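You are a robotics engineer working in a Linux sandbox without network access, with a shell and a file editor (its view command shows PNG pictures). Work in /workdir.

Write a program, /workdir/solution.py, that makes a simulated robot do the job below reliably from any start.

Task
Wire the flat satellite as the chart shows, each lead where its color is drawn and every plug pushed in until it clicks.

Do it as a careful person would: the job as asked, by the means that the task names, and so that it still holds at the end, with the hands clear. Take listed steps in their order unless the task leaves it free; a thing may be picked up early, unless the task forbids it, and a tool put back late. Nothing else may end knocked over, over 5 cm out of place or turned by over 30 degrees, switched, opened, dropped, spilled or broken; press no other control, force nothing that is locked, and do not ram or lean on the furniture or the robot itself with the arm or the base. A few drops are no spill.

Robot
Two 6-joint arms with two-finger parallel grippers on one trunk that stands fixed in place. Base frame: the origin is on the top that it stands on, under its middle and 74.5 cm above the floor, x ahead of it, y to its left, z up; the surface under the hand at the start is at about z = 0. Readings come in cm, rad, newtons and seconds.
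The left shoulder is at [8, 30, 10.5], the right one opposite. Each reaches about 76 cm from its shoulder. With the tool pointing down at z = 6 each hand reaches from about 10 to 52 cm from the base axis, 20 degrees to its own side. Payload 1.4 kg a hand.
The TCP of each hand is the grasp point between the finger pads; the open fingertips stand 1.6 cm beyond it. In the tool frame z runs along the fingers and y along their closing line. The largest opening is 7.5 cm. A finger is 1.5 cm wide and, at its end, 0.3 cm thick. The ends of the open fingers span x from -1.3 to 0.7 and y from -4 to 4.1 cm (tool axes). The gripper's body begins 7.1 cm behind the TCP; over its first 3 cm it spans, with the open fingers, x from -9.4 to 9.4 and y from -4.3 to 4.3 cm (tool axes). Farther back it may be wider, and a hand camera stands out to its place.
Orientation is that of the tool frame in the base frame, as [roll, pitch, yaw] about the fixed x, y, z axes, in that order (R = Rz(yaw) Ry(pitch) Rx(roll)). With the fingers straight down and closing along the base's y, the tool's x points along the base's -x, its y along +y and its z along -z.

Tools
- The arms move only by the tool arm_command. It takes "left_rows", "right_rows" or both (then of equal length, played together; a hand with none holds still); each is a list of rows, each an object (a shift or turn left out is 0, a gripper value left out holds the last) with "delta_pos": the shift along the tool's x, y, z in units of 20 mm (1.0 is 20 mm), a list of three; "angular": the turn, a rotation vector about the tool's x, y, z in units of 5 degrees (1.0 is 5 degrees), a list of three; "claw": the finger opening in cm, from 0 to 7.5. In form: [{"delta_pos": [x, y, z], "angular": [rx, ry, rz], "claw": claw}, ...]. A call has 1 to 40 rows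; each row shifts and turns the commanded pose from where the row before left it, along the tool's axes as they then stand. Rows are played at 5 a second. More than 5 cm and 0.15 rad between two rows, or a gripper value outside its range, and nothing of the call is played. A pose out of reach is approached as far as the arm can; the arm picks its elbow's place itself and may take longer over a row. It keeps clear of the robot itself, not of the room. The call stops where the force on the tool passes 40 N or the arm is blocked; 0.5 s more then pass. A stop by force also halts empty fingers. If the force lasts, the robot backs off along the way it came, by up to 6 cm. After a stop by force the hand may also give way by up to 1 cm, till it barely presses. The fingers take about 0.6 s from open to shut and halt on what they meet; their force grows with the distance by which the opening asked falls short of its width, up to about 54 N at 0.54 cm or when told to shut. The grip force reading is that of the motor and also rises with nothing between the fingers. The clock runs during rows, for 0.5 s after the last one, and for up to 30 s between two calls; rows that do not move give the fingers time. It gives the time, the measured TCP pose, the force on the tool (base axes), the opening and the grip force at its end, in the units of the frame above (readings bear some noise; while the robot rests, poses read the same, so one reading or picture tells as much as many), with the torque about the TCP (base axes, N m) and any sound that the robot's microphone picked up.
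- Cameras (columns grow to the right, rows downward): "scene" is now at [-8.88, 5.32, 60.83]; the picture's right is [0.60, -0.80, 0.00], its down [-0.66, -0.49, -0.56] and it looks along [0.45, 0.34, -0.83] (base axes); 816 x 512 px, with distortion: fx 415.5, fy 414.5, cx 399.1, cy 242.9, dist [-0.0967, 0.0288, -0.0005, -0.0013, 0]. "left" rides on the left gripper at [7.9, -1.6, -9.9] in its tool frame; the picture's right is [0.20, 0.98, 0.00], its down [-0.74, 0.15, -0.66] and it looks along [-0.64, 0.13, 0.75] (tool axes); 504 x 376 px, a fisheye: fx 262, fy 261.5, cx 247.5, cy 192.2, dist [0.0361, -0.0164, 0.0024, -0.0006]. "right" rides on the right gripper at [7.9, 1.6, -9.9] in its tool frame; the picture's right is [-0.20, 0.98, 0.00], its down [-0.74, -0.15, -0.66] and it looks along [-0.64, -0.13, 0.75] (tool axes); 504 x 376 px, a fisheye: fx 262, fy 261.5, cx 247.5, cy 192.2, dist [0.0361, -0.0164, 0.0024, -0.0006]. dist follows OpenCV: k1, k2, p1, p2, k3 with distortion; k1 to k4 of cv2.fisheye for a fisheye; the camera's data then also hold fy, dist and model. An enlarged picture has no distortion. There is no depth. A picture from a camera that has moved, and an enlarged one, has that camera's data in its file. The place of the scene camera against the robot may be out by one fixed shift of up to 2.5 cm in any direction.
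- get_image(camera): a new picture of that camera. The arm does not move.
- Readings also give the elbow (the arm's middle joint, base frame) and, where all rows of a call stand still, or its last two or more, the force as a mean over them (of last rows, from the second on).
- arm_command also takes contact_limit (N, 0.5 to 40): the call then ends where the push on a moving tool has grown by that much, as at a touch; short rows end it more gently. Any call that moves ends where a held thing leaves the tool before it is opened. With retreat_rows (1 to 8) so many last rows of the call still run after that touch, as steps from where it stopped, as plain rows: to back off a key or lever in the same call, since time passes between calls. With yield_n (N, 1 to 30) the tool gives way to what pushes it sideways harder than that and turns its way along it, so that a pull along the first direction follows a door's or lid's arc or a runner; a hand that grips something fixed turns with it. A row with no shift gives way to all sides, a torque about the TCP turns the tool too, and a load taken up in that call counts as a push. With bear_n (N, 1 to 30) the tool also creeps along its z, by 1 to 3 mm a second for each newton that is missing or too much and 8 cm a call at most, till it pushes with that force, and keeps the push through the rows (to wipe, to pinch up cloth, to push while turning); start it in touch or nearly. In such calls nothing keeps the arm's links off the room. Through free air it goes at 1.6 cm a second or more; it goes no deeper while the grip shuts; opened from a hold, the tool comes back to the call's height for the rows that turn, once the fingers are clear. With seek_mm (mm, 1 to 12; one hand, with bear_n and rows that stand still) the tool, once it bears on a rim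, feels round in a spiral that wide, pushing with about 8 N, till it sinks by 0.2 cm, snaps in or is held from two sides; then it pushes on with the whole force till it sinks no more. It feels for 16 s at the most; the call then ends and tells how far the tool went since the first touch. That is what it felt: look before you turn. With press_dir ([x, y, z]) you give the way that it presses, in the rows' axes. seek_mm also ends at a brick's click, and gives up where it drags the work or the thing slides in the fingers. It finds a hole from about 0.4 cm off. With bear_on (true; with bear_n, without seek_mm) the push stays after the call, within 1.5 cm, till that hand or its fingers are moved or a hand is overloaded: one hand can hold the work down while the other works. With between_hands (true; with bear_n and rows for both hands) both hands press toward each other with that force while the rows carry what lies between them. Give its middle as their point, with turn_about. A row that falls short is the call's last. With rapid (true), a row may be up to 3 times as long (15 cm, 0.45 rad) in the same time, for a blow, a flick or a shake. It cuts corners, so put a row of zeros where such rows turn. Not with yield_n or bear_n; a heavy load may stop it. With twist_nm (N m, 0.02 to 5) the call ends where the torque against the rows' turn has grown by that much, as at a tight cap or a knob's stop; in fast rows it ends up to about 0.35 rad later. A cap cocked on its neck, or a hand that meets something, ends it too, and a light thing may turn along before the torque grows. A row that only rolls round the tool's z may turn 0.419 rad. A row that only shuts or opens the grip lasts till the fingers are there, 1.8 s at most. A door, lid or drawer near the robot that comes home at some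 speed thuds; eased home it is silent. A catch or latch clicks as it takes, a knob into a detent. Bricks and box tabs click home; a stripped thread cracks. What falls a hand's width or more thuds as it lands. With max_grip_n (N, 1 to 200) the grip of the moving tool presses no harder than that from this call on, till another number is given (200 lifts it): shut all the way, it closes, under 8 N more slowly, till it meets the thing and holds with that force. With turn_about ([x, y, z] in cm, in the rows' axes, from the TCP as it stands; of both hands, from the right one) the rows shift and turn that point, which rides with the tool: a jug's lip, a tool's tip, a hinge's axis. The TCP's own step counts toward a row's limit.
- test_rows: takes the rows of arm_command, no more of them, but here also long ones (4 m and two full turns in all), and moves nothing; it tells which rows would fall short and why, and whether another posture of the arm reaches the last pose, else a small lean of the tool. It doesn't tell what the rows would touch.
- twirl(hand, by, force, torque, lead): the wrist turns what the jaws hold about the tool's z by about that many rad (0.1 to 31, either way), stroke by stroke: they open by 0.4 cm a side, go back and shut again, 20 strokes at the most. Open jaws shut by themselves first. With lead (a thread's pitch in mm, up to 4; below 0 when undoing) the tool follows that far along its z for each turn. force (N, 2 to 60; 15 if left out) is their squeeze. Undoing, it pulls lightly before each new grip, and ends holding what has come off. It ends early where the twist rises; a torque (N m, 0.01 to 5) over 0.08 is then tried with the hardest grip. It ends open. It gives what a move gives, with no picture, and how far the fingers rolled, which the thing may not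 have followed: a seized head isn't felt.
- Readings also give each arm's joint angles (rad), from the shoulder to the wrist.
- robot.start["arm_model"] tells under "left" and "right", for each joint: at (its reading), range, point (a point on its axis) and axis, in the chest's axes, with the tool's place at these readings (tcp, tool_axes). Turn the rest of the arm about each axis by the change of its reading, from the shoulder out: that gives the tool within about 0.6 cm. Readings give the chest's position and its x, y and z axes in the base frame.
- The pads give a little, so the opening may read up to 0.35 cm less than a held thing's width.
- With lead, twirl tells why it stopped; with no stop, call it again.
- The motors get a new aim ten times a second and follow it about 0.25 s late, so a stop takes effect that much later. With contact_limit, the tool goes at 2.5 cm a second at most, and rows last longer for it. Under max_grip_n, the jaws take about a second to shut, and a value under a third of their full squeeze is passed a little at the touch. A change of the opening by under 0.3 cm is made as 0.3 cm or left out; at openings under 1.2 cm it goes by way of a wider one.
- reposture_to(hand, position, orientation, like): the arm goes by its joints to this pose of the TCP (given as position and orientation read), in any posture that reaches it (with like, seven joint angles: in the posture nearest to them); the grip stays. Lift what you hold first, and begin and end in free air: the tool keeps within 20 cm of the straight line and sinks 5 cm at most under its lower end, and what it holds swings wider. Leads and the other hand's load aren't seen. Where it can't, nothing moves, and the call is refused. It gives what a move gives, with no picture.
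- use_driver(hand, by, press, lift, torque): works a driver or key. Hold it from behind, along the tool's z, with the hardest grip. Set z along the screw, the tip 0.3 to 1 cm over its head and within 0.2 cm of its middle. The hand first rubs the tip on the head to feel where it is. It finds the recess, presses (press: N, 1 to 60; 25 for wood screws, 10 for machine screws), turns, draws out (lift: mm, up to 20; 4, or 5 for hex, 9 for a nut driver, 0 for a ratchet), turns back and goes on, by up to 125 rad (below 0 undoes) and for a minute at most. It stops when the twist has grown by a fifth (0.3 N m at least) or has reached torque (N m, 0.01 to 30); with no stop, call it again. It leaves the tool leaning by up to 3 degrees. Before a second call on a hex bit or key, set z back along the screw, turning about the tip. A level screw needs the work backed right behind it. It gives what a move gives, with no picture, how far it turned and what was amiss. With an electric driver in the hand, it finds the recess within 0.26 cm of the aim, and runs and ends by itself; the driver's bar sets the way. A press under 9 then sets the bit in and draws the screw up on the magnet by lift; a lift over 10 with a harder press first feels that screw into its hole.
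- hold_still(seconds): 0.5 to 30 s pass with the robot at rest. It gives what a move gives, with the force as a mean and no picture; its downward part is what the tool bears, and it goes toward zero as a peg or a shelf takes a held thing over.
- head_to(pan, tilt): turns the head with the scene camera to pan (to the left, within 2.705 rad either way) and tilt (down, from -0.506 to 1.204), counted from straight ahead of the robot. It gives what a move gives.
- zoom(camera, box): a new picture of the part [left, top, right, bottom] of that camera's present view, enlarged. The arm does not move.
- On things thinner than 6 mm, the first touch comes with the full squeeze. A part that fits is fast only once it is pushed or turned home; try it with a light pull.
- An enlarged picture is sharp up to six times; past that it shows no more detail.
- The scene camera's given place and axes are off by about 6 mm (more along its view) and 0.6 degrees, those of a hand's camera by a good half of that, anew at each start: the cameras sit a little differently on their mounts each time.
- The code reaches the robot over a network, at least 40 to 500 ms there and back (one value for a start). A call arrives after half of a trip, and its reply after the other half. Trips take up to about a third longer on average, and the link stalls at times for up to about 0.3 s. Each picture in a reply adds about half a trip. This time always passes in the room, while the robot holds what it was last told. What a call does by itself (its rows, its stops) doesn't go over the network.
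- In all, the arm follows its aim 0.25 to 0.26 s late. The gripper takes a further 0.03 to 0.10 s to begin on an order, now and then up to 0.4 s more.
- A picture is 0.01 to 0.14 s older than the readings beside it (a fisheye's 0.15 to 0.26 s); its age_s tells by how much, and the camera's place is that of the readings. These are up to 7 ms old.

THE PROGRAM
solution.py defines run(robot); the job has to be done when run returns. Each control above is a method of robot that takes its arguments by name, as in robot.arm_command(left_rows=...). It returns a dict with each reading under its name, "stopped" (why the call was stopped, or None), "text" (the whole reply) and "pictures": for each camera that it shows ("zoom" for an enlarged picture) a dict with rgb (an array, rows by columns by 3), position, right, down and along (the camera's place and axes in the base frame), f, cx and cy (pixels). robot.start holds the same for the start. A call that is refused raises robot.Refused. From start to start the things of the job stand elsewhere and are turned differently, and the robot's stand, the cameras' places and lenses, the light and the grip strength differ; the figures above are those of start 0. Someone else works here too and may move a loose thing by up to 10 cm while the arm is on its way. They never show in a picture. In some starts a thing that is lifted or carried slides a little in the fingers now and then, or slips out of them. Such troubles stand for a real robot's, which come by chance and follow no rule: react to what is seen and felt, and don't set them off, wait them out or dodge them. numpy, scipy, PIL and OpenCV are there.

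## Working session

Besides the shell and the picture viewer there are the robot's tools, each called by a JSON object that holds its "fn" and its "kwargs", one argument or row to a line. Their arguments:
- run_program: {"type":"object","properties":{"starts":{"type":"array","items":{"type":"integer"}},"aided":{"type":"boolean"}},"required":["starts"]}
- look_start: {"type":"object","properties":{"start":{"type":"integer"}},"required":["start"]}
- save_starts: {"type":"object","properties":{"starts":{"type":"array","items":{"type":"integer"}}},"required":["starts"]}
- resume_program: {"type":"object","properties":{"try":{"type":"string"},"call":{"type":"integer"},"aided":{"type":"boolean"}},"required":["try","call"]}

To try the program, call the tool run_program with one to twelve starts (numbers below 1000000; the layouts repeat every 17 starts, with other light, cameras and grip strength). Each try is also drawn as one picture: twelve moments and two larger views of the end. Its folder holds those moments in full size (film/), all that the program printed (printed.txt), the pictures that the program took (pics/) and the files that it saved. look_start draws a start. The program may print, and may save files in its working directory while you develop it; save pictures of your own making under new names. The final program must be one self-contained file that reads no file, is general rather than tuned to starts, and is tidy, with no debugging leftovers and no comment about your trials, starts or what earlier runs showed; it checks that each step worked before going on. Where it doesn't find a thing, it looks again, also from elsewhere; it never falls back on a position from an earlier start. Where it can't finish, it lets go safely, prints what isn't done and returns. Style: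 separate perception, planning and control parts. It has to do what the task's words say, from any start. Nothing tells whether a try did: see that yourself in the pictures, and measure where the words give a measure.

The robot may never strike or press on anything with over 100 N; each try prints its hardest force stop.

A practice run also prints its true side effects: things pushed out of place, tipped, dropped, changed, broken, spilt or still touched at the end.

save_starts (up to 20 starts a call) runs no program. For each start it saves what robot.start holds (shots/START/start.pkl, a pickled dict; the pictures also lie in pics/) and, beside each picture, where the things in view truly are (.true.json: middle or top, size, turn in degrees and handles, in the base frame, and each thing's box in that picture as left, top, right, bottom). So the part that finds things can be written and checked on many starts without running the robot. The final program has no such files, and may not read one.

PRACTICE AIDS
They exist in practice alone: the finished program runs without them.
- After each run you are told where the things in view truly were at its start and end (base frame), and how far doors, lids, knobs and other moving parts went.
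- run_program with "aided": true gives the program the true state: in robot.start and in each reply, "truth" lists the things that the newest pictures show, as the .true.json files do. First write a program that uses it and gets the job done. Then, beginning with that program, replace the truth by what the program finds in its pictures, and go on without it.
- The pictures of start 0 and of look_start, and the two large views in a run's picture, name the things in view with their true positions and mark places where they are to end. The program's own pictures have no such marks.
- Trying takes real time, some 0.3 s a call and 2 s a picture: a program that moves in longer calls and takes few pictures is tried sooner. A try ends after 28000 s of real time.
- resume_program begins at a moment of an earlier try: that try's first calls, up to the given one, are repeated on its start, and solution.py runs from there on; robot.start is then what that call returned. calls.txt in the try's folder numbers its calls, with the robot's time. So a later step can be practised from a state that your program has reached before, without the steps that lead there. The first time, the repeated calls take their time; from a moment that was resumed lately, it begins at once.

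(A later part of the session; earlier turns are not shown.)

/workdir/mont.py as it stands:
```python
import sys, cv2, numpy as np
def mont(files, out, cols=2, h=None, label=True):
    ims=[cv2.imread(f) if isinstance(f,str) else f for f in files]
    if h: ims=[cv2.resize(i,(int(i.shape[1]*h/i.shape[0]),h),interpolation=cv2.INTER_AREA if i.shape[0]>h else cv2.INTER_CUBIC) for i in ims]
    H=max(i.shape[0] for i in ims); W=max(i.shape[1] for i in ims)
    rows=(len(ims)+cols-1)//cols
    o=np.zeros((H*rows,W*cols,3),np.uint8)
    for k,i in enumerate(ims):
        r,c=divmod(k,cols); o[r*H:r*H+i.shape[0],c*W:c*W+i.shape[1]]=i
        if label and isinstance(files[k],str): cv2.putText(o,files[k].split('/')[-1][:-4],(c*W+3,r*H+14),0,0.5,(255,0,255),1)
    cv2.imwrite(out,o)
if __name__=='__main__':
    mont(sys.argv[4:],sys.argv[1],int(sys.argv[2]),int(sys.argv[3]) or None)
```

```bash
cd /workdir && sed -n 331,610p src/e_job.py
```

```text
    def feel_held(self, color, board):
        """Looks at the plug after a push. Tells how deep its tip is in the socket; if it rests on the lid instead,
        that tells its distance better than the picture alone."""
        board = self.left.tool().inv() @ (self.sight_socket() or board)
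        if not self.check_held(color, 0.45):
            return 0.0
        sunk = -underside(board.inv() @ self.held)
        if sunk < 0.3:
            self.held = resting_on(board, self.held, self.left.camera.pose.p - self.left.mount)
        note('felt', self.held.p, sunk)
        return sunk * (sunk >= 0.3)

    def aim_at(self, pose, tip, lead):
        """Brings the tool to the pose with this point of it just in place, by the arm's readings; gives the lead that this took."""
        arm = self.left
        for gain in (1.0, 0.7, 0.6, 0.5, 0.5):
            lead = lead + gain * arm.creep(pose, lead)
            miss = arm.tool() @ tip - pose @ tip
            note('aim', miss)
            if np.linalg.norm(miss[:2]) < 0.08 and abs(miss[2]) < 0.3:
                break
        return lead

    def push(self, pose, tip, lead, sunk=0.0):
        """Pushes the plug down from the pose in which its tip is level with the socket, the harder as long as it
        goes in; tells whether it clicked. It is known to be in by `sunk` already."""
        arm = self.left
        if sunk:
            pose = pose.moved(((arm.tool() @ tip - pose @ tip)[2] + sunk) * UP)
        depth = max(0.1, sunk)
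        for force in (0, 2, 5, 8, 12, 16, 20, 24, 28, 32):
            try:
                arm.press(pose.moved(-depth * UP), tip, lead, force)
            except Setback:
                if not arm.clicked():
                    raise
            miss = arm.tool() @ tip - pose @ tip
            depth = max(0.1, -miss[2])
            note('push', miss, arm.reading('force'), '%.1f' % force, arm.heard)
            if arm.clicked():
                return True
            stalled = force >= 8 and depth < np.interp(force, (8, 12, 32), (0.27, 0.42, 0.66))
            if stalled or np.linalg.norm(miss[:2]) > 0.5 + 0.6 * depth:
                break
        arm.press(pose.moved(-min(depth, 0.4) * UP), tip, lead, 1.0)
        return False

    def insert(self, color, socket, rounds):
        """Aims and pushes, as long as the plug stays upright enough in the fingers; tells whether it clicked."""
        arm, anchor = self.left, self.room.anchor(color)
        yaws = plan_insertions(arm.kin, self.room, self.held, socket)
        if not yaws:
            raise Setback(f'the hand cannot get at {socket}')
        yaw, lead = next((yaw for yaw in yaws if abs(yaw - yaws[0]) >= 0.3 * rounds), yaws[0]), np.zeros(6)
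        note('yaw', socket, np.degrees(yaw).round())
        self.travel(arm, arm.kin.joints(over_socket(self.room.board, socket, self.held, yaw, 2.0)), PLUG_OPENING, anchor)
        board, arm.heard = self.sight_socket(), ''
        if board is None:
            return False
        self.check_held(color, 0.8)
        for tries, nudge in enumerate((0.0, 0.0, -0.14, 0.14)):
            if plug_angle(self.held) > MOST_LEAN:
                break
            lead = lead + arm.creep(over_socket(board, socket, self.held, yaw, 0.7), lead)
            board = self.sight_socket() or board
            if not tries:
                self.check_held(color, 0.8)
            pose = over_socket(board, socket, self.held, yaw, 0.0).moved(board.R @ Rz(yaw) @ [nudge, 0, 0])
            tip = self.held @ [0, 0, PIN_END]
            lead = self.aim_at(pose.moved(0.35 * UP), tip, lead)
            note('before push', color, socket, arm)
            if self.push(pose, tip, lead):
                return True
            sunk = self.feel_held(color, board)
            if sunk and self.push(pose, tip, lead, sunk):
                return True
            note('missed', color, socket, arm)
            arm.move([arm.joints(), arm.kin.joints(pose.moved(1.8 * UP))], step=1.0)
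        return False

    def plug_in(self, color, socket):
        """Takes the held plug from lying to clicked home, and lets it go."""
        for rounds in range(3):
            if plug_angle(self.held) > WORK_LEAN + 0.25:
                self.tip_upright(color, socket)
            if self.insert(color, socket, rounds):
                self.room.seated[socket] = color
                print(f'The {color} plug clicked into {socket}.')
                return self.let_go()
        raise Setback(f'the {color} plug did not click into {socket}')

    def let_go(self):
        """Eases the push, opens the fingers and draws them off the cable."""
        arm = self.left
        arm.press(arm.tool(), FINGER[0], np.zeros(6), 4.0)
        arm.open(PICK_OPENING)
        arm.move(plan_retreat(arm.kin, self.room, arm.tool()), step=2.0)

    # ------------------------------------------------------------------------------ plugs that stand in sockets

    def take_standing(self, socket):
        """Grips the plug that stands in this socket."""
        arm, room = self.left, self.room.without(socket)
        yaws = plan_insertions(arm.kin, room, STANDING_GRIP, socket)
        if not yaws:
            raise Setback(f'the hand cannot get at {socket}')
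        self.travel(arm, plan_retreat(arm.kin, room, over_socket(room.board, socket, STANDING_GRIP, yaws[0], -1.0))[-1], PICK_OPENING + 1)
        pose = over_socket(self.sight_socket() or room.board, socket, STANDING_GRIP, yaws[0], -1.0)
        arm.steer(arm.kin.pose(plan_retreat(arm.kin, room, pose)[0]), 0.4, tries=2)
        arm.steer(pose, 0.2)
        arm.grip(FULL_GRIP)
        note('standing', arm.tool().p - pose.p, arm.reading('width'), arm.reading('force'))
        if not arm.holds_plug():
            self.let_go()
            raise Setback(f'the fingers missed the plug in {socket}')
        self.held, arm.heard = STANDING_GRIP, ''

    def press_home(self, socket):
        """Pushes a plug that stands proud of its seat all the way in."""
        arm = self.left
        self.take_standing(socket)
        try:
            for force in (6, 12, 18, 24):
                arm.press(arm.tool(), self.held @ [0, 0, PIN_END], np.zeros(6), force)
                note('press home', arm.tool().p, arm.reading('force'), arm.heard)
        finally:
            self.let_go()

    def pull(self, socket):
        """Draws the plug out of this socket."""
        arm = self.left
        self.take_standing(socket)
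        start, self.room = arm.tool(), self.room.without(socket)
        self.taken = start @ self.held
        for force in (5, 9, 13, 17, 21, 25):
            arm.press(arm.tool(), self.held @ [0, 0, PIN_END], np.zeros(6), -force)
            note('pull', arm.tool().p - start.p, arm.reading('force'), arm.heard)
            if arm.tool().p[2] > start.p[2] + 1.2:
                break
        arm.move([arm.kin.joints(start.moved(3 * UP))], step=1.0)
        self.link.popped = False

    def plug_anew(self, socket):
        """Pulls a plug that something under its rim keeps from its seat, and plugs it in again."""
        color = self.room.seated[socket]
        self.pull(socket)
        self.plug_in(color, socket)

    def lay_anew(self, color):
        """Frees a lead whose loose plug cannot be got at: pulls its other plug, draws the lead out and plugs it into its outer socket."""
        self.pull(next(socket for socket in self.wiring[color] if socket in self.room.seated))
        socket = max(self.wiring[color], key=lambda socket: self.room.side(self.taken.p) * SOCKETS[socket][1])
        self.draw_out(color, socket, self.taken.p, HANGING_HEIGHT + 15)
        self.plug_in(color, socket)

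    # ------------------------------------------------------------------------------------------ the whole job

    def empty_sockets(self, color):
        return [socket for socket in self.wiring[color] if socket not in self.room.seated]

    def next_socket(self, color):
        return plan_socket(self.left.kin, self.room, self.empty_sockets(color), self.taken.p)

    def connect(self, color):
        """Finds a loose plug of this color and plugs it in."""
        for _ in range(4):
            arm, grasp = self.find(color)
            note('grasp', arm.side, grasp.style, grasp.plug.p)
            if arm is self.right:
                self.park(self.left)
                if not arm.sights:
                    self.calibrate(arm, [(0, -14), (-3, -10), (6, -12)])
            self.failed_grasps.append(grasp)
            grasp = self.failed_grasps[-1] = self.close_in(arm, grasp, color)
            self.pick(arm, grasp, color)
            self.failed_grasps.clear()
            self.loose[color] = [plug for plug in self.loose[color] if plug is not grasp.plug] or self.loose[color]
            if arm is self.left and grasp.direct:
                socket, tail = self.next_socket(color), self.loose[color][0].p
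                if self.room.anchor(color) is None and any(np.linalg.norm(self.expected_place(other) - tail) < 38 for other in self.other_loose_leads(color)):
                    self.draw_out(color, socket, tail, HANGING_HEIGHT + 7)
                return self.plug_in(color, socket)
            self.lay_down(arm, color)
            self.park(self.right)
        raise Setback(f'the {color} plug does not come to lie well')

    def recover(self, color):
        """Sets down what a hand holds, and lifts the hands."""
        for arm in (self.right, self.left):
            try:
                if arm.holds_plug() and self.taken is not None:
                    arm.grip(FULL_GRIP)
                    self.lay_down(arm, color)
            except Setback as setback:
                print(f'While setting the plug down: {setback}.')
            try:
                if arm.reading('width') < PICK_OPENING - 0.3:
                    arm.open(PICK_OPENING)
                if arm.tool().p[2] < 10:
                    arm.move([near_joints(arm.kin, arm.tool().moved(4 * UP))])
                self.park(self.right)
            except Setback as setback:
                print(f'While lifting the hand: {setback}.')

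    def inspect(self):
        """Takes the hands away, strikes off the plugs that are no longer in their sockets and tells how proud the others stand."""
        self.park(self.right)
        self.park(self.left)
        middle = self.room.board @ [5, 0, 0]
        view = self.head.zoom(self.head.look_at(middle), middle, 85)
        board, spots = self.map.locate(view, self.room.board, 4.0)
        if spots < 16:
            raise Setback('the lids are not plain to see')
        heights = {socket: look_into_socket(view.within(board), socket, color) for socket, color in self.room.seated.items()}
        note('inspect', {socket: height and round(height, 2) for socket, height in heights.items()})
        for socket in [socket for socket, height in heights.items() if height is None]:
            print(f'The {self.room.seated[socket]} plug has come out of {socket}.')
            self.room = self.room.without(socket)
        self.link.popped = False
        return {socket: heights[socket] for socket in self.room.seated}

    def attempt(self, color, step, *arguments):
        """Does a step on this lead and tells whether it worked; if not, leaves the hands empty and free."""
        self.taken = None
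        try:
            note('begin', color, self.empty_sockets(color), self)
            step(*arguments)
            return True
        except (Setback, ValueError, IndexError, cv2.error) as setback:
            note('trace', setback)
            print(f'With the {color} lead: {setback}.')
            self.recover(color)
            return False

    def wire(self, color):
        """Plugs in both ends of a lead, starting afresh after each setback."""
        setbacks, empty_handed = 0, 0
        self.failed_walls.clear()
        while self.empty_sockets(color) and setbacks < 7:
            stuck = empty_handed >= 2 and self.room.anchor(color) is not None
            setbacks += not self.attempt(color, self.lay_anew if stuck else self.connect, color)
            empty_handed = empty_handed + 1 if self.taken is None and not stuck else 0
            if self.link.popped:
                setbacks += 1
                self.attempt(color, self.inspect)

    def wire_all(self):
        """Wires lead after lead, then looks at all plugs and mends those that are not home."""
        mended = []
        for _ in range(6):
            for color in plan_order(self.wiring):
                self.wire(color)
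            try:
                proud = [socket for socket, height in self.inspect().items() if height > (0.22 if socket in mended else 0.12)]
            except Setback as setback:
                print(f'While checking the sockets: {setback}.')
                self.recover(color)
                continue
            self.undone = [socket for socket in SOCKETS if socket in proud or socket not in self.room.seated]
            if not self.undone:
                break
            for socket in proud:
                self.attempt(self.room.seated[socket], self.plug_anew if mended.count(socket) == 1 else self.press_home, socket)
            mended += proud
        self.park(self.left)


def run(robot):
    job = Job(robot)
    try:
        job.prepare()
        job.wire_all()
    except Setback as setback:
        print(f'Giving up: {setback}.')
    print(f'Not done: no plug was seen to be home in {", ".join(job.undone)}.' if job.undone else 'All leads are plugged in.')
```

```bash
cd /workdir && cat dev/ends.py dev/seq.py dev/pics.py; ls runs/033_start226 | head; tail -60 runs/033_start226/calls.txt | cut -c1-220
```

```text
import cv2,glob,os,sys
sys.path.insert(0,'/workdir')
from mont import mont
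ims=[]
x0,x1,y1=map(int,sys.argv[4].split(',')) if len(sys.argv)>4 else (40,760,430)
for d in sorted(sum([glob.glob('/workdir/runs/'+p) for p in sys.argv[1].split(',')],[])):
    if len(open(d+'/calls.txt').readlines())<30: continue
    f=sorted(glob.glob(d+'/pics/*_zoom.png'),key=lambda p:int(os.path.basename(p).split('_')[0]))[-1]
    im=cv2.imread(f)[:y1,x0:x1].copy(); cv2.putText(im,d[-12:-9]+' '+d[-3:],(4,26),0,0.9,(255,0,255),2); ims.append(im)
mont(ims,'/workdir/v/a.png',int(sys.argv[2]),int(sys.argv[3]))
"""seq.py RUN t0 t1 [kinds] cols h -> montage of the pictures between two sim times"""
import sys,glob,os,cv2
sys.path.insert(0,'/workdir')
from mont import mont
def listing(r):
    d=glob.glob('/workdir/runs/'+r)[0]
    calls=[l.split() for l in open(d+'/calls.txt')]
    pc=[(int(c[0]),float(c[1])) for c in calls if len(c)>3 and c[3] in('zoom','get_image')]
    pics=[p for p in sorted(glob.glob(d+'/pics/*.png'),key=lambda p:int(os.path.basename(p).split('_')[0])) if not os.path.basename(p).startswith('000')]
    assert len(pc)==len(pics)
    return [(c,t,p) for (c,t),p in zip(pc,pics)]
if __name__=='__main__':
    r,t0,t1,kinds,cols,h=sys.argv[1:7]; ims=[]
    for c,t,p in listing(r):
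        if float(t0)<=t<=float(t1) and any(k in p for k in kinds.split(',')):
            im=cv2.imread(p); cv2.putText(im,f'#{c} {t:.0f}s',(4,22),0,0.8*im.shape[0]/376,(255,0,255),2); ims.append(im)
    print(len(ims)); mont(ims,'/workdir/v/a.png',int(cols),int(h))
"""pics.py cols h RUN:call ... -> montage (pictures at or after the call if call ends with +)"""
import sys,glob,os
sys.path.insert(0,'/workdir')
from mont import mont
import cv2
def pic(spec):
    r,c=spec.split(':'); d=glob.glob('/workdir/runs/'+r)[0]
    calls=[l.split() for l in open(d+'/calls.txt')]
    pc=[int(c[0]) for c in calls if len(c)>3 and c[3] in('zoom','get_image')]
    pics=[p for p in sorted(glob.glob(d+'/pics/*.png'),key=lambda p:int(os.path.basename(p).split('_')[0])) if not os.path.basename(p).startswith('000')]
    assert len(pc)==len(pics),(len(pc),len(pics))
    i=min(i for i,k in enumerate(pc) if k>=int(c[:-1])) if c.endswith('+') else max(i for i,k in enumerate(pc) if k<=int(c))
    return pics[i],f'{r} #{pc[i]}'
if __name__=='__main__':
    ims=[]
    for s in sys.argv[3:]:
        f,l=pic(s); im=cv2.imread(f); cv2.putText(im,l,(4,16),0,0.55,(255,0,255),2); ims.append(im)
    mont(ims,'/workdir/v/a.png',int(sys.argv[1]),int(sys.argv[2]))
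calls.txt
film
film.png
pics
printed.txt
solution.py
478 885.0 s arm_command
479 886.7 s arm_command
480 889.0 s arm_command
481 889.2 s zoom
482 893.1 s arm_command
483 893.3 s get_image
484 894.4 s zoom
485 896.6 s arm_command
486 896.8 s get_image
487 897.8 s zoom
488 899.9 s arm_command
489 902.4 s arm_command
490 904.9 s arm_command
491 907.4 s arm_command
492 909.9 s arm_command
493 911.4 s arm_command
494 913.3 s arm_command
495 915.0 s arm_command
496 916.7 s arm_command
497 918.6 s arm_command
498 920.5 s arm_command
499 923.7 s arm_command
500 925.2 s arm_command
501 927.1 s arm_command
502 930.8 s arm_command
503 932.4 s head_to
504 932.5 s get_image
505 932.8 s zoom
506 938.8 s arm_command
507 939.0 s get_image
508 941.7 s arm_command
509 943.0 s arm_command
510 944.5 s arm_command
511 945.8 s arm_command
512 947.1 s arm_command
513 949.0 s arm_command
514 950.7 s arm_command
515 952.6 s arm_command
516 954.5 s arm_command
517 956.5 s arm_command
518 959.8 s arm_command
519 961.2 s arm_command
520 963.1 s arm_command
521 966.6 s arm_command
522 966.8 s get_image
523 969.5 s arm_command
524 970.8 s arm_command
525 972.3 s arm_command
526 974.2 s arm_command
527 975.7 s arm_command
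528 977.6 s arm_command
529 979.5 s arm_command
530 981.4 s arm_command
531 984.6 s arm_command
532 986.5 s arm_command
533 988.4 s arm_command
534 993.5 s arm_command
535 994.7 s head_to
536 994.9 s get_image
537 995.2 s zoom
```

View /workdir/runs/033_start226/film.png

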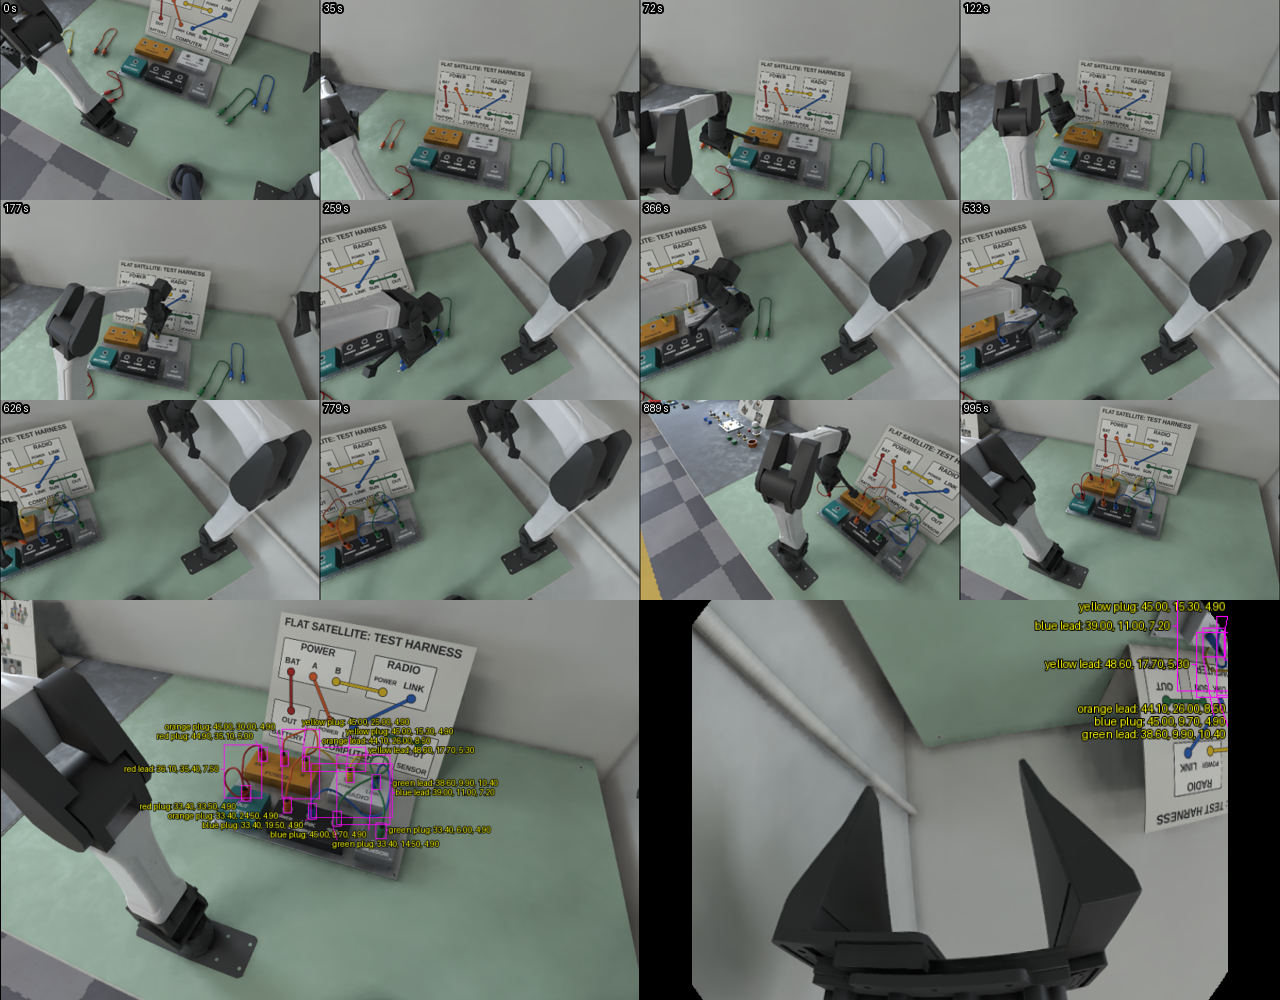

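```bash
cd /workdir && python3 dev/pics.py 2 520 033_start226:505 033_start226:537 033_start226:507 033_start226:522 && sed -n '/def look_into_socket/,/^def /p' src/b_perception.py
```

```text
def look_into_socket(view, socket, color):
    """How far the plug in this socket stands proud of its seat, for a view in the board frame; None if none is there."""
    likeness = plug_likeness(view.rgb, color) * np.float32([1, 0, 1])
    shifts = np.array(list(itertools.product((-0.1, 0, 0.1), (-0.1, 0, 0.1), np.arange(-0.8, 0.11, 0.1))))
    first, score = best_plug(view, [Pose(socket_point(socket, BODY_END), DOWN)], shifts, likeness)
    if score < 0:
        return None
    plug, _ = fit_outline(view, plug_outline, lambda x: Pose(socket_point(socket, first.p[2]) + x, DOWN),
                          np.array([0.03, 0.03, 0.3]), likeness, (0.2, 0.12, 0.08))
    return plug.p[2] - BODY_END


# ---------------------------------------------------------------------------------------- calibration

def fit_arm(kin, sights, board, board_sd):
```

View /workdir/v/a.png

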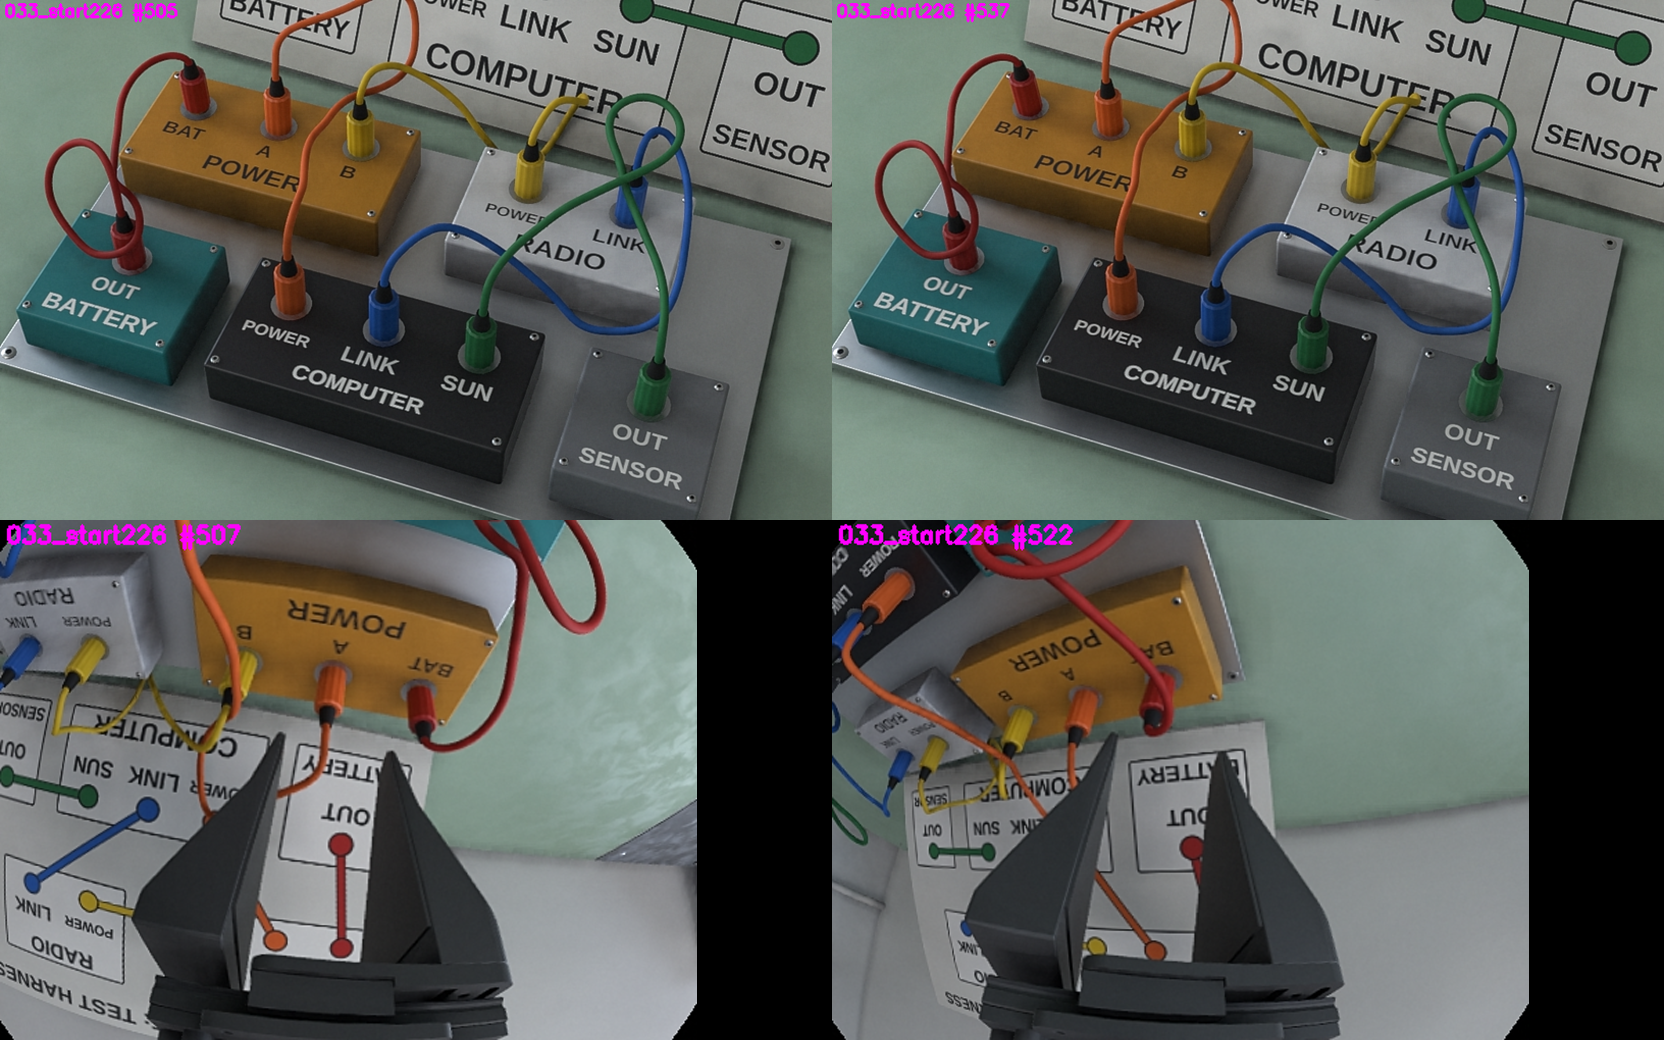

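```bash
cd /workdir && ls dev; cat src/z_debug.py; cat dev/ck.py | head -40
```

```text
__pycache__
bias.py
boards.pkl
chart2.py
chk.py
chk2.py
ck.py
ends.py
feas.py
feas2.py
held2.py
held3.py
hues.py
hues2.py
insp.py
kin.py
lib.py
load.py
percep.py
pic.py
pics.py
plugs.py
probe_fit.py
probe_fit2.py
probe_other.py
push3.py
push4.py
pushstats.py
pushstats2.py
seq.py
sock.py
sock2.py
stiff.py
t1.py
t10.py
t11.py
t12.py
t13.py
t2.py
t3.py
t4.py
t5.py
t6.py
t7.py
t8.py
t9.py
tails.py
tip2.py
tip3.py
tipstats.py
u1.py
u2.py
u3.py
u4.py
u5.py
u6.py
unused.py
wb.py
wb2.py


# ---------------------------------------------------------------- development logging
import pickle, time, traceback, os
np.set_printoptions(precision=2, suppress=True, linewidth=250)
DBG = {'calls': 0, 'link': None, 'truth': [], 'moves': [], 'job': None, 't0': time.time()}
RESUME = None
STOP_AFTER = None
MAX_REAL = None
MAX_BEGINS = None
LOOK = None
SCRIPT = None
class Done(Exception): pass
import builtins
def print(*a, **k):
    with open('log.txt', 'a') as f: builtins.print(*a, file=f)
    if str(a[0]).lstrip().startswith(('With ', 'While', 'Not done', 'All leads', 'END', 'Traceback')): builtins.print(str(a[0]).strip()[:110], *a[1:])
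def _pack(o):
    if isinstance(o, Link): return ('@link', o.gains)
    if type(o).__name__ in globals() and isinstance(globals()[type(o).__name__], type) and hasattr(o, '__dict__'): return ('@obj', type(o).__name__, _pack(o.__dict__))
    if isinstance(o, dict): return {k: _pack(v) for k, v in o.items()}
    if isinstance(o, (list, tuple)): return type(o)(_pack(v) for v in o)
    return o
def _unpack(o, link):
    if isinstance(o, tuple) and o and isinstance(o[0], str) and o[0] == '@link':
        if len(o) > 1: link.gains = o[1]
        return link
    if isinstance(o, tuple) and o and isinstance(o[0], str) and o[0] == '@obj':
        x = object.__new__(globals()[o[1]]); x.__dict__.update(_unpack(o[2], link)); return x
    if isinstance(o, dict): return {k: _unpack(v, link) for k, v in o.items()}
    if isinstance(o, (list, tuple)): return type(o)(_unpack(v, link) for v in o)
    return o
def _true(color, near):
    ts = [t for t in DBG['truth'] if t['name'] == color + ' plug']
    return min(ts, key=lambda t: np.linalg.norm(np.array(t['centre']) - near)) if ts else None
def _ts(color, near):
    t = _true(color, near)
    return f" TRUE {t['centre']} yaw {t['yaw']-90:.0f} tilt {t['tilt']}" if t else ''
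def note(kind, *a):
    t = f"{DBG['link'].readings['time_s']:.0f}s #{DBG['calls']}"
    if kind == 'move':
        arm = a[0]; DBG['moves'].append((arm.side, arm.aim.copy(), arm.joints() - arm.kin.offsets)); return
    if kind == 'begin':
        pickle.dump((_pack(a[2]), DBG['calls'], {k: v for k, v in DBG['link'].readings.items() if k != 'pictures'}), open(f"ck{DBG['calls']}.pkl", 'wb')); pickle.dump(DBG['moves'], open('moves.pkl', 'wb'))
        print(t, '=========', a[0], a[1], 'real %.0f' % (time.time() - DBG['t0']), flush=True)
        DBG['begins'] = DBG.get('begins', 0) + 1
        if MAX_REAL and time.time() - DBG['t0'] > MAX_REAL or MAX_BEGINS and DBG['begins'] > MAX_BEGINS + len(a[2].room.seated): raise Done
        if STOP_AFTER is not None and len(a[2].room.seated) >= STOP_AFTER: raise Done
    elif kind == 'sight':
        arm, board, spots = a; B = board and arm.tool() @ board; G = DBG['job'].room.board
        print(t, 'sight', spots, *((B @ (G.inv() @ arm.tool().p) - arm.tool().p, np.degrees(rvec(B.R @ G.R.T))) if B else ()))
    elif kind in ('hand sees', 'head sees'):
        print(t, kind, a[0], *[f"{p.p} yaw {np.degrees(heading(p.R[:, 2])):.0f} s{s:.2f}" + _ts(a[0], p.p) + ';' for p, s in a[1]], '' if a[1] else [x['centre'] for x in DBG['truth'] if x['name'] == a[0] + ' plug'])
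    elif kind == 'down': print(t, 'down err', a[0].tool().p - a[1].p, 'held', a[2].p, 'th %.0f' % np.degrees(plug_angle(a[2])), 'F', a[0].reading('force'))
    elif kind == 'refine': print(t, 'refine', a[1].p, 'd', a[1].p - a[2].p, 'yaw %.0f rise %.0f' % (np.degrees(heading(a[1].R[:, 2])), np.degrees(np.arcsin(a[1].R[2, 2]))), a[3], _ts(a[0], a[1].p))
    elif kind == 'held':
        W = a[3].tool() @ a[1]
        print(t, 'held', a[1].p, 'th %.1f' % np.degrees(plug_angle(a[1])), a[2], 'w', a[3].reading('width'), 'at', W.p, 'tilt %.0f' % np.degrees(np.arccos(-W.R[2, 2])) + _ts(a[0], W.p))
    elif kind == 'tip': print(t, ' tip err', a[0].tool().p - a[1].p, 'lag', np.degrees(a[0].lag()).round(1), 'w', a[0].reading('width'))
    elif kind == 'look':
        if LOOK:
            job = a[0]; job.head.look_at(job.left.tool().p * [1, 1, 0] + [0, 0, 14])
            print(t, 'look', job.left.tool().p, [(x['name'][0], x['centre'], x['yaw'] - 90, x['tilt']) for x in DBG['truth'] if x['name'].endswith('plug') and x['tilt'] > 5 or x['name'] == a[1] + ' plug'])
    elif kind == 'trace':
        if not isinstance(a[0], Setback): print(traceback.format_exc())
    elif kind == 'push': print(t, ' push', a[0], 'F', *a[1:])
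    elif kind in ('before push', 'missed'):
        print(t, kind, _ts(a[0], a[2].tool().p))
    else: print(t, kind, *a)
_call = Link.call
def _logged(self, control, **arguments):
    DBG['calls'] += 1; DBG['link'] = self
    reply = _call(self, control, **arguments)
    if reply.get('truth'):
        DBG['truth'] = reply['truth']
        for x in reply['truth']:
            if x['name'].endswith('plug') and x['tilt'] < 12 and x['centre'][2] < 5.5:
                key = (x['name'], round(x['centre'][0] / 2), round(x['centre'][1] / 2)); old = DBG.setdefault('z', {}).get(key); DBG['z'][key] = x['centre'][2]
                if old is not None and x['centre'][2] > old + 0.05: print('   RAISED #%d' % DBG['calls'], x['name'], x['centre'])
    if reply.get('heard') and 'snap' not in reply['heard']: print('   heard', reply['heard'])
    extra = [l for l in reply['text'].split('\n') if control == 'arm_command' and not l.startswith(('left_', 'right_', 'chest', 'head', 'time_s', 'heard')) and 'joints allow' not in l and 'stops so far' not in l]
    if extra: print('   #%d' % DBG['calls'], extra)
    return reply
Link.call = _logged
_init = Job.__init__
def _job(self, robot):
    _init(self, robot); DBG['job'] = self; DBG['link'] = self.link
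Job.__init__ = _job
_run = run
def run(robot):
    try:
        if RESUME:
            link = Link(robot); state, DBG['calls'], old = pickle.load(open(RESUME, 'rb')); link.readings = {**old, **link.readings}
            job = DBG['job'] = _unpack(state, link); DBG['link'] = link; job.wire_all()
        elif SCRIPT:
            job = Job(robot); job.prepare(); globals()[SCRIPT](job)
        else: _run(robot)
    except Done: pass
    except Exception: traceback.print_exc(); print(traceback.format_exc())
    print('\n' * 3 + 'END seated', len(DBG['job'].room.seated), 'real %.0f' % (time.time() - DBG['t0']))

def t_mend(job):
    global plan_order
    job.wire('orange')
    for socket in ('POWER A', 'COMPUTER POWER'):
        print('END replug', socket, job.attempt('orange', job.plug_anew, socket))
    job.wire('orange')
    job.pull('POWER A'); job.left.open(PICK_OPENING); job.left.move(plan_retreat(job.left.kin, job.room, job.left.tool()))
    job.room.seated['POWER A'] = 'orange'; job.link.popped = True
    job.wire('red'); print('END', job.room.seated)
    job.wire('orange'); print('END', job.inspect())
from load import *
import re
class FakeLink:
    readings={}
def _unpack(o, link):
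    if isinstance(o, tuple) and o and isinstance(o[0], str) and o[0] == '@link': return link
    if isinstance(o, tuple) and o and isinstance(o[0], str) and o[0] == '@obj':
        x = object.__new__(getattr(sol,o[1])); x.__dict__.update(_unpack(o[2], link)); return x
    if isinstance(o, dict): return {k: _unpack(v, link) for k, v in o.items()}
    if isinstance(o, (list, tuple)): return type(o)(_unpack(v, link) for v in o)
    return o
def job_at(run,call):
    cks=[int(f.split('/ck')[1][:-4]) for f in glob.glob(f'/workdir/runs/{run}/ck*.pkl')]
    c=max(k for k in cks if k<=call)
    state,_,old=pickle.load(open(f'/workdir/runs/{run}/ck{c}.pkl','rb')); link=FakeLink(); link.readings=old
    return _unpack(state,link)
def hand_view(job,run,call):
    arm=job.left; v=View(getview(f'{run}:{call}')); read=v.pose@arm.camera.pose.inv()
    tool=arm.kin.pose(arm.kin.joints(read)+arm.kin.offsets)
    return v.within(read@Pose(arm.mount)),tool
```

```bash
cd /workdir && python3 dev/seq.py 033_start226 780 935 _left,_zoom,_scene 6 250
```

```text
16
```

View /workdir/v/a.png

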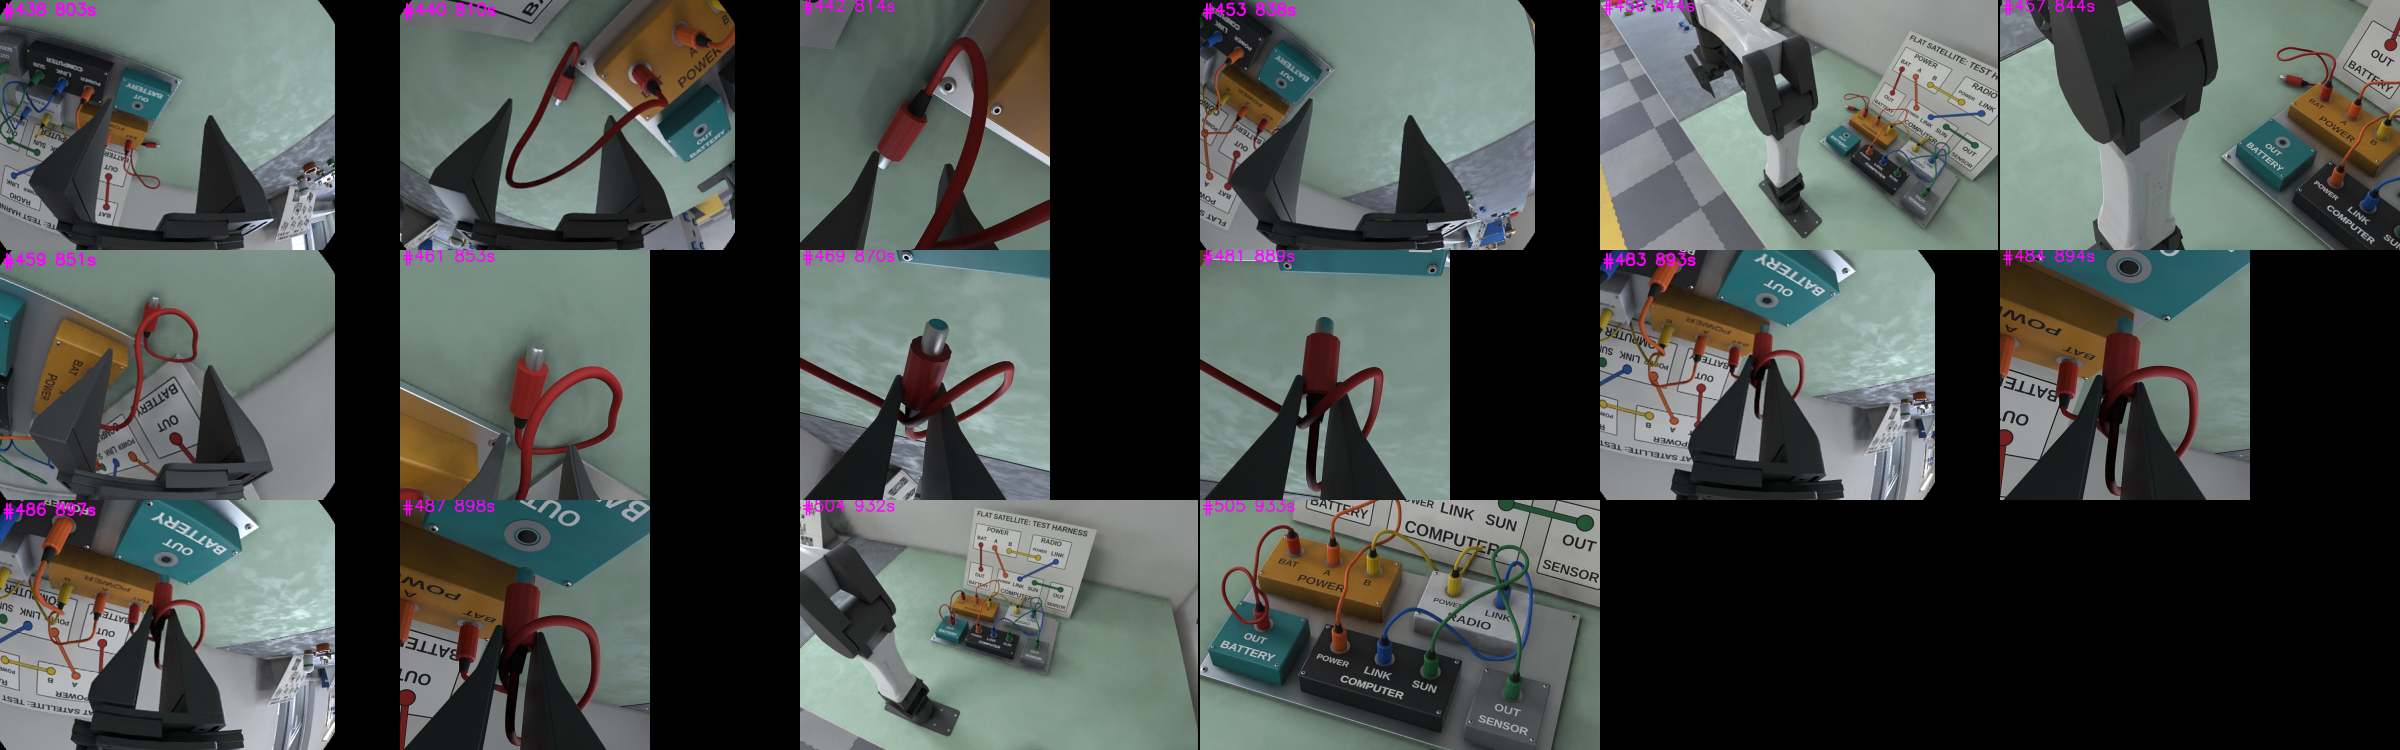

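```bash
cd /workdir && cat dev/insp.py dev/load.py; sed -n '/^def plug_outline/,/^def look_into_socket/p' src/b_perception.py
```

```text
from load import *
import re
COL={'POWER BAT':'red','BATTERY OUT':'red','POWER A':'orange','COMPUTER POWER':'orange','POWER B':'yellow','RADIO POWER':'yellow','RADIO LINK':'blue','COMPUTER LINK':'blue','COMPUTER SUN':'green','SENSOR OUT':'green'}
def height(view,socket,color):
    likeness=plug_likeness(view.rgb,color)*np.float32([1,0,1])
    shifts=np.array(list(itertools.product((-0.1,0,0.1),(-0.1,0,0.1),np.arange(-0.8,0.11,0.1))))
    first,score=best_plug(view,[Pose(socket_point(socket,BODY_END),DOWN)],shifts,likeness)
    plug,found=fit_outline(view,plug_outline,lambda x:Pose(np.r_[socket_point(socket)[:2],first.p[2]]+x,DOWN),np.array([0.03,0.03,0.3]),likeness,(0.2,0.12,0.08))
    return score,first.p[2]-BODY_END,plug.p[2]-BODY_END,found[0]
ims=[]
for d in sorted(glob.glob('/workdir/runs/'+sys.argv[1])):
    r=d.split('/')[-1]; L=open(d+'/log.txt').read()
    cs=re.findall(r'#(\d+) inspect',L)
    if not cs: continue
    v=View(getview(r+':5')); rough,m=find_board(View(getview(r+':4'))); b,n=fit_rings(v,rough); M=BoardMap(v,b)
    v=View(getview(r+':'+cs[-1])); b2,n=M.locate(v,b,4.0)
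    out=[height(v.within(b2),s,c) for s,c in COL.items()]
    print(r,n,' '.join('%s %.2f %+.2f/%.2f|'%(s[0]+s.split()[1][0],o[0],o[2],o[3]) for s,o in zip(COL,out)))
    if r[-1] in '94' and r[-2:]!='t4': ims.append(v.rgb[...,::-1])
from mont import mont
mont(ims,'/workdir/v/a.png',2,None)
import glob,types,sys,pickle,json,time,numpy as np,cv2
np.set_printoptions(precision=2,suppress=True,linewidth=200)
def source(): return ''.join(open(f).read() for f in sorted(glob.glob('/workdir/src/[a-y]_*.py')))
open('/tmp/sol.py','w').write(source()); sys.path.insert(0,'/tmp'); sys.path.insert(0,'/workdir')
import sol
from sol import *
def shot(s): return pickle.load(open(f'/workdir/shots/{s}/start.pkl','rb'))
def things(s,cam='scene'): return json.load(open(f'/workdir/shots/{s}/pics/000_{cam}.true.json'))['things']
def getview(spec):
    from pics import pic
    f,_=pic(spec); j=json.load(open(f[:-4]+'.json')); j['rgb']=cv2.imread(f)[...,::-1]; return j
def plug_outline(eye):
    """Outline of a plug's body (part 0), pin (1) and strain relief (2) as seen from the eye."""
    far = np.hypot(eye[0], eye[1]) + 1e-9
    u = np.array([eye[0], eye[1], 0]) / far
    v, pieces = np.cross(UP, u), []

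    def radial(angle):
        return np.multiply.outer(np.cos(angle), u) + np.multiply.outer(np.sin(angle), v)

    def sides(z0, z1, r0, r1, count, part):
        t = np.linspace(0, 1, count)[:, None]
        for sign in (-1, 1):
            way = radial(sign * np.arccos(min(r0 / far, 1)))
            pieces.append(((z0 + t * (z1 - z0)) * UP + (r0 + t * (r1 - r0)) * way, UP, way, part))

    def arc(height, radius, angles, end, part):
        pieces.append((height * UP + radius * radial(angles), radial(angles + np.pi / 2), end * UP, part))

    near, hidden = np.linspace(-1.13, 1.13, 13), 0.8 * BODY_R * abs(eye[2]) / far
    sides(-1.1, 1.2, BODY_R, BODY_R, 14, 0)
    sides(BODY_END + 0.1 + min(hidden, 0.8) * (eye[2] < 0), PIN_END - 0.1, PIN_R, PIN_R, 4, 1)
    sides(-BODY_END - 0.2 - min(hidden, 0.6) * (eye[2] > 0), RELIEF_END + 0.1, RELIEF_R[0] - 0.03, RELIEF_R[1] + 0.015, 4, 2)
    arc(PIN_END - 0.05, PIN_R, near[1::2] + np.pi * (eye[2] > PIN_END), 1, 1)
    for end, root in ((1, PIN_R), (-1, RELIEF_R[0])):
        arc(end * BODY_END, root if end * eye[2] > BODY_END else BODY_R, near, end, 0)
    return Outline(pieces)


def plug_likeness(rgb, color):
    """For each pixel, how like it is to a plug's body, pin and strain relief."""
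    rgb = blur(rgb, 0.8)
    match = color_match(rgb, color)
    return np.stack([match, 0.6 * (1 - 0.7 * match), darkness(rgb) * (1 - match)], -1).astype(np.float32)


def best_plug(view, poses, shifts, likeness, usable=None):
    """Of these poses, each tried with these shifts in its own frame, the one that looks most like a plug; also its score."""
    best = (None, -1.0)
    for pose in poses:
        seen = view.within(pose)
        outline = plug_outline(seen.pose.p)
        step = max(1.0, 0.15 * view.f[0] / np.linalg.norm(seen.pose.p)) * outline.seen(seen)[1]
        pixels = seen.project(outline.points + shifts[:, None])
        inside, outside = (sample(likeness, pixels + sign * step)[:, np.arange(len(step)), outline.part] for sign in (-1, 1))
        gain = (inside - 0.7 * outside - 0.3) * np.array([1, 0.5, 0.7])[outline.part]
        score = (gain * view.shows(pixels) * (usable(pixels) if usable else 1)).mean(1)
        ends = sample(likeness, seen.project(np.outer([-3.3, -2.8, -2.0, 2.0, 2.8, 3.3], UP) + shifts[:, None]))
        score += 0.03 * (ends[..., 0] @ [1, 1, 0, -1, -1, -1] + ends[..., 2] @ [0, 0, 2, -1, 0, 0])
        if score.max() > best[1]:
            best = (Pose(pose @ shifts[score.argmax()], pose.R), score.max())
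    return best


def find_held_plug(view, color, opening, angles):
    """Pose of the plug between the fingers and the shares of its outline found, for a view in the tool frame."""
    likeness, usable = plug_likeness(view.rgb, color), finger_test(view, opening)
    shifts = np.array([(x, 0, z) for x in np.arange(-1.2, 1.21, 0.15) for z in np.arange(-1.5, 2.2, 0.15)])
    angles, fits = np.arange(*angles, 0.08), []
    for some in np.array_split(angles, len(angles) // 7 + 1):
        first, _ = best_plug(view, [Pose([-0.3, 0, 0.7], Ry(angle)) for angle in some], shifts, likeness, usable)
        fits.append(fit_outline(view, plug_outline, lambda x: Pose(first.p + x[:3], first.R @ Ry(x[4]) @ Rx(x[3])),
                                np.array([0.6, 0.15, 0.6, 0.04, 0.2]), likeness, (0.2, 0.12, 0.07), usable))
    return max(fits, key=lambda fit: fit[1] @ [3, 1, 1])


def resting_on(board, plug, eye):
    """The plug moved along the line of sight till it touches the lids."""
    ray = unit(plug.p - eye)
    return plug.moved(np.clip(-underside(board.inv() @ plug) / (ray @ board.R[:, 2]), -0.7, 0.7) * ray)


def find_loose_plugs(view, color, room, usable=None):
    """The plugs of a color that lie about, clearest first, each with its score."""
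    likeness = plug_likeness(view.rgb, color)
    shifts = np.array([(0, y, z) for y in (-0.2, 0, 0.2) for z in np.arange(-0.9, 0.91, 0.15)])
    tried, plugs = [room.board @ socket_point(name, BODY_END) for name, seated in room.seated.items() if seated == color], []
    for pixel, half in zip(*thick_spots(likeness[..., 0])):
        ray = view.rays(pixel)
        middle = room.resting_point(view.pose.p, ray)
        if (middle is None or len(tried) > 8 or not 0.38 < half * np.linalg.norm(middle - view.pose.p) / view.f[0] < 1.4
                or any(np.linalg.norm(np.cross(point - view.pose.p, ray)) < 1.3 for point in tried)):
            continue
        tried.append(middle)
        first, score = best_plug(view, [plug_pose(middle, yaw) for yaw in np.arange(0, 2 * np.pi, 0.2)], shifts, likeness, usable)
        if score < 0.12:
            continue
        across = unit(np.cross(ray, UP))
        axes = np.array([across, np.cross(ray, across), ray])
        plug, found = fit_outline(view, plug_outline, lambda x: plug_pose(first.p + x[:3] @ axes, heading(first.R[:, 2]) + x[3], x[4]),
                                  np.array([0.5, 0.5, 0.4, 0.3, 0.08]), likeness, (0.25, 0.15, 0.1), usable)
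        sunk = (PLATE_Z if room.plate_distance(plug.p) < BODY_R else 0.0) - 0.25 - underside(plug)
        if found[0] > 0.45 and all(np.linalg.norm(plug.p - other.p) > 1.2 for other, _ in plugs):
            plugs.append((plug.moved(max(0.0, sunk) * ray / ray[2]), score))
    return sorted(plugs, key=lambda plug: -plug[1])


def find_cable(view, color):
    """Points on the table where the picture shows this lead's color."""
    rows, cols = np.nonzero(color_match(view.rgb, color) > 0.5)
    return view.on_plane(np.c_[cols, rows][::4], 0.3) if len(rows) else np.empty((0, 3))


def refine_plug(view, color, guess, usable):
    """Exact pose of a lying plug in an enlarged picture, and the shares of its outline found."""
    likeness, yaw, ray = plug_likeness(view.rgb, color), heading(guess.R[:, 2]), unit(guess.p - view.pose.p)
    shifts = np.array([(0, y, z) for y in np.arange(-0.45, 0.46, 0.15) for z in np.arange(-0.6, 0.61, 0.2)])
    poses = [plug_pose(guess.p + depth * ray, yaw + turn, rise) for depth in (-0.6, 0.6) for turn in (-0.15, 0, 0.15) for rise in (0.3, 0, -0.3, -0.6)]
    first, _ = best_plug(view, poses, shifts, likeness, usable)
    yaw, rise = heading(first.R[:, 2]), np.arcsin(first.R[2, 2])
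    return fit_outline(view, plug_outline, lambda x: plug_pose(first.p + x[:3], yaw + x[3], rise + x[4]),
                       np.array([0.7, 0.7, 0.7, 0.2, 0.3]), likeness, (0.3, 0.2, 0.12, 0.07), usable)


def look_into_socket(view, socket, color):
```

```bash
cd /workdir && python3 dev/ends.py '033_*' 3 400 && cp v/a.png v/ends033.png
```

```text
(no output)
```

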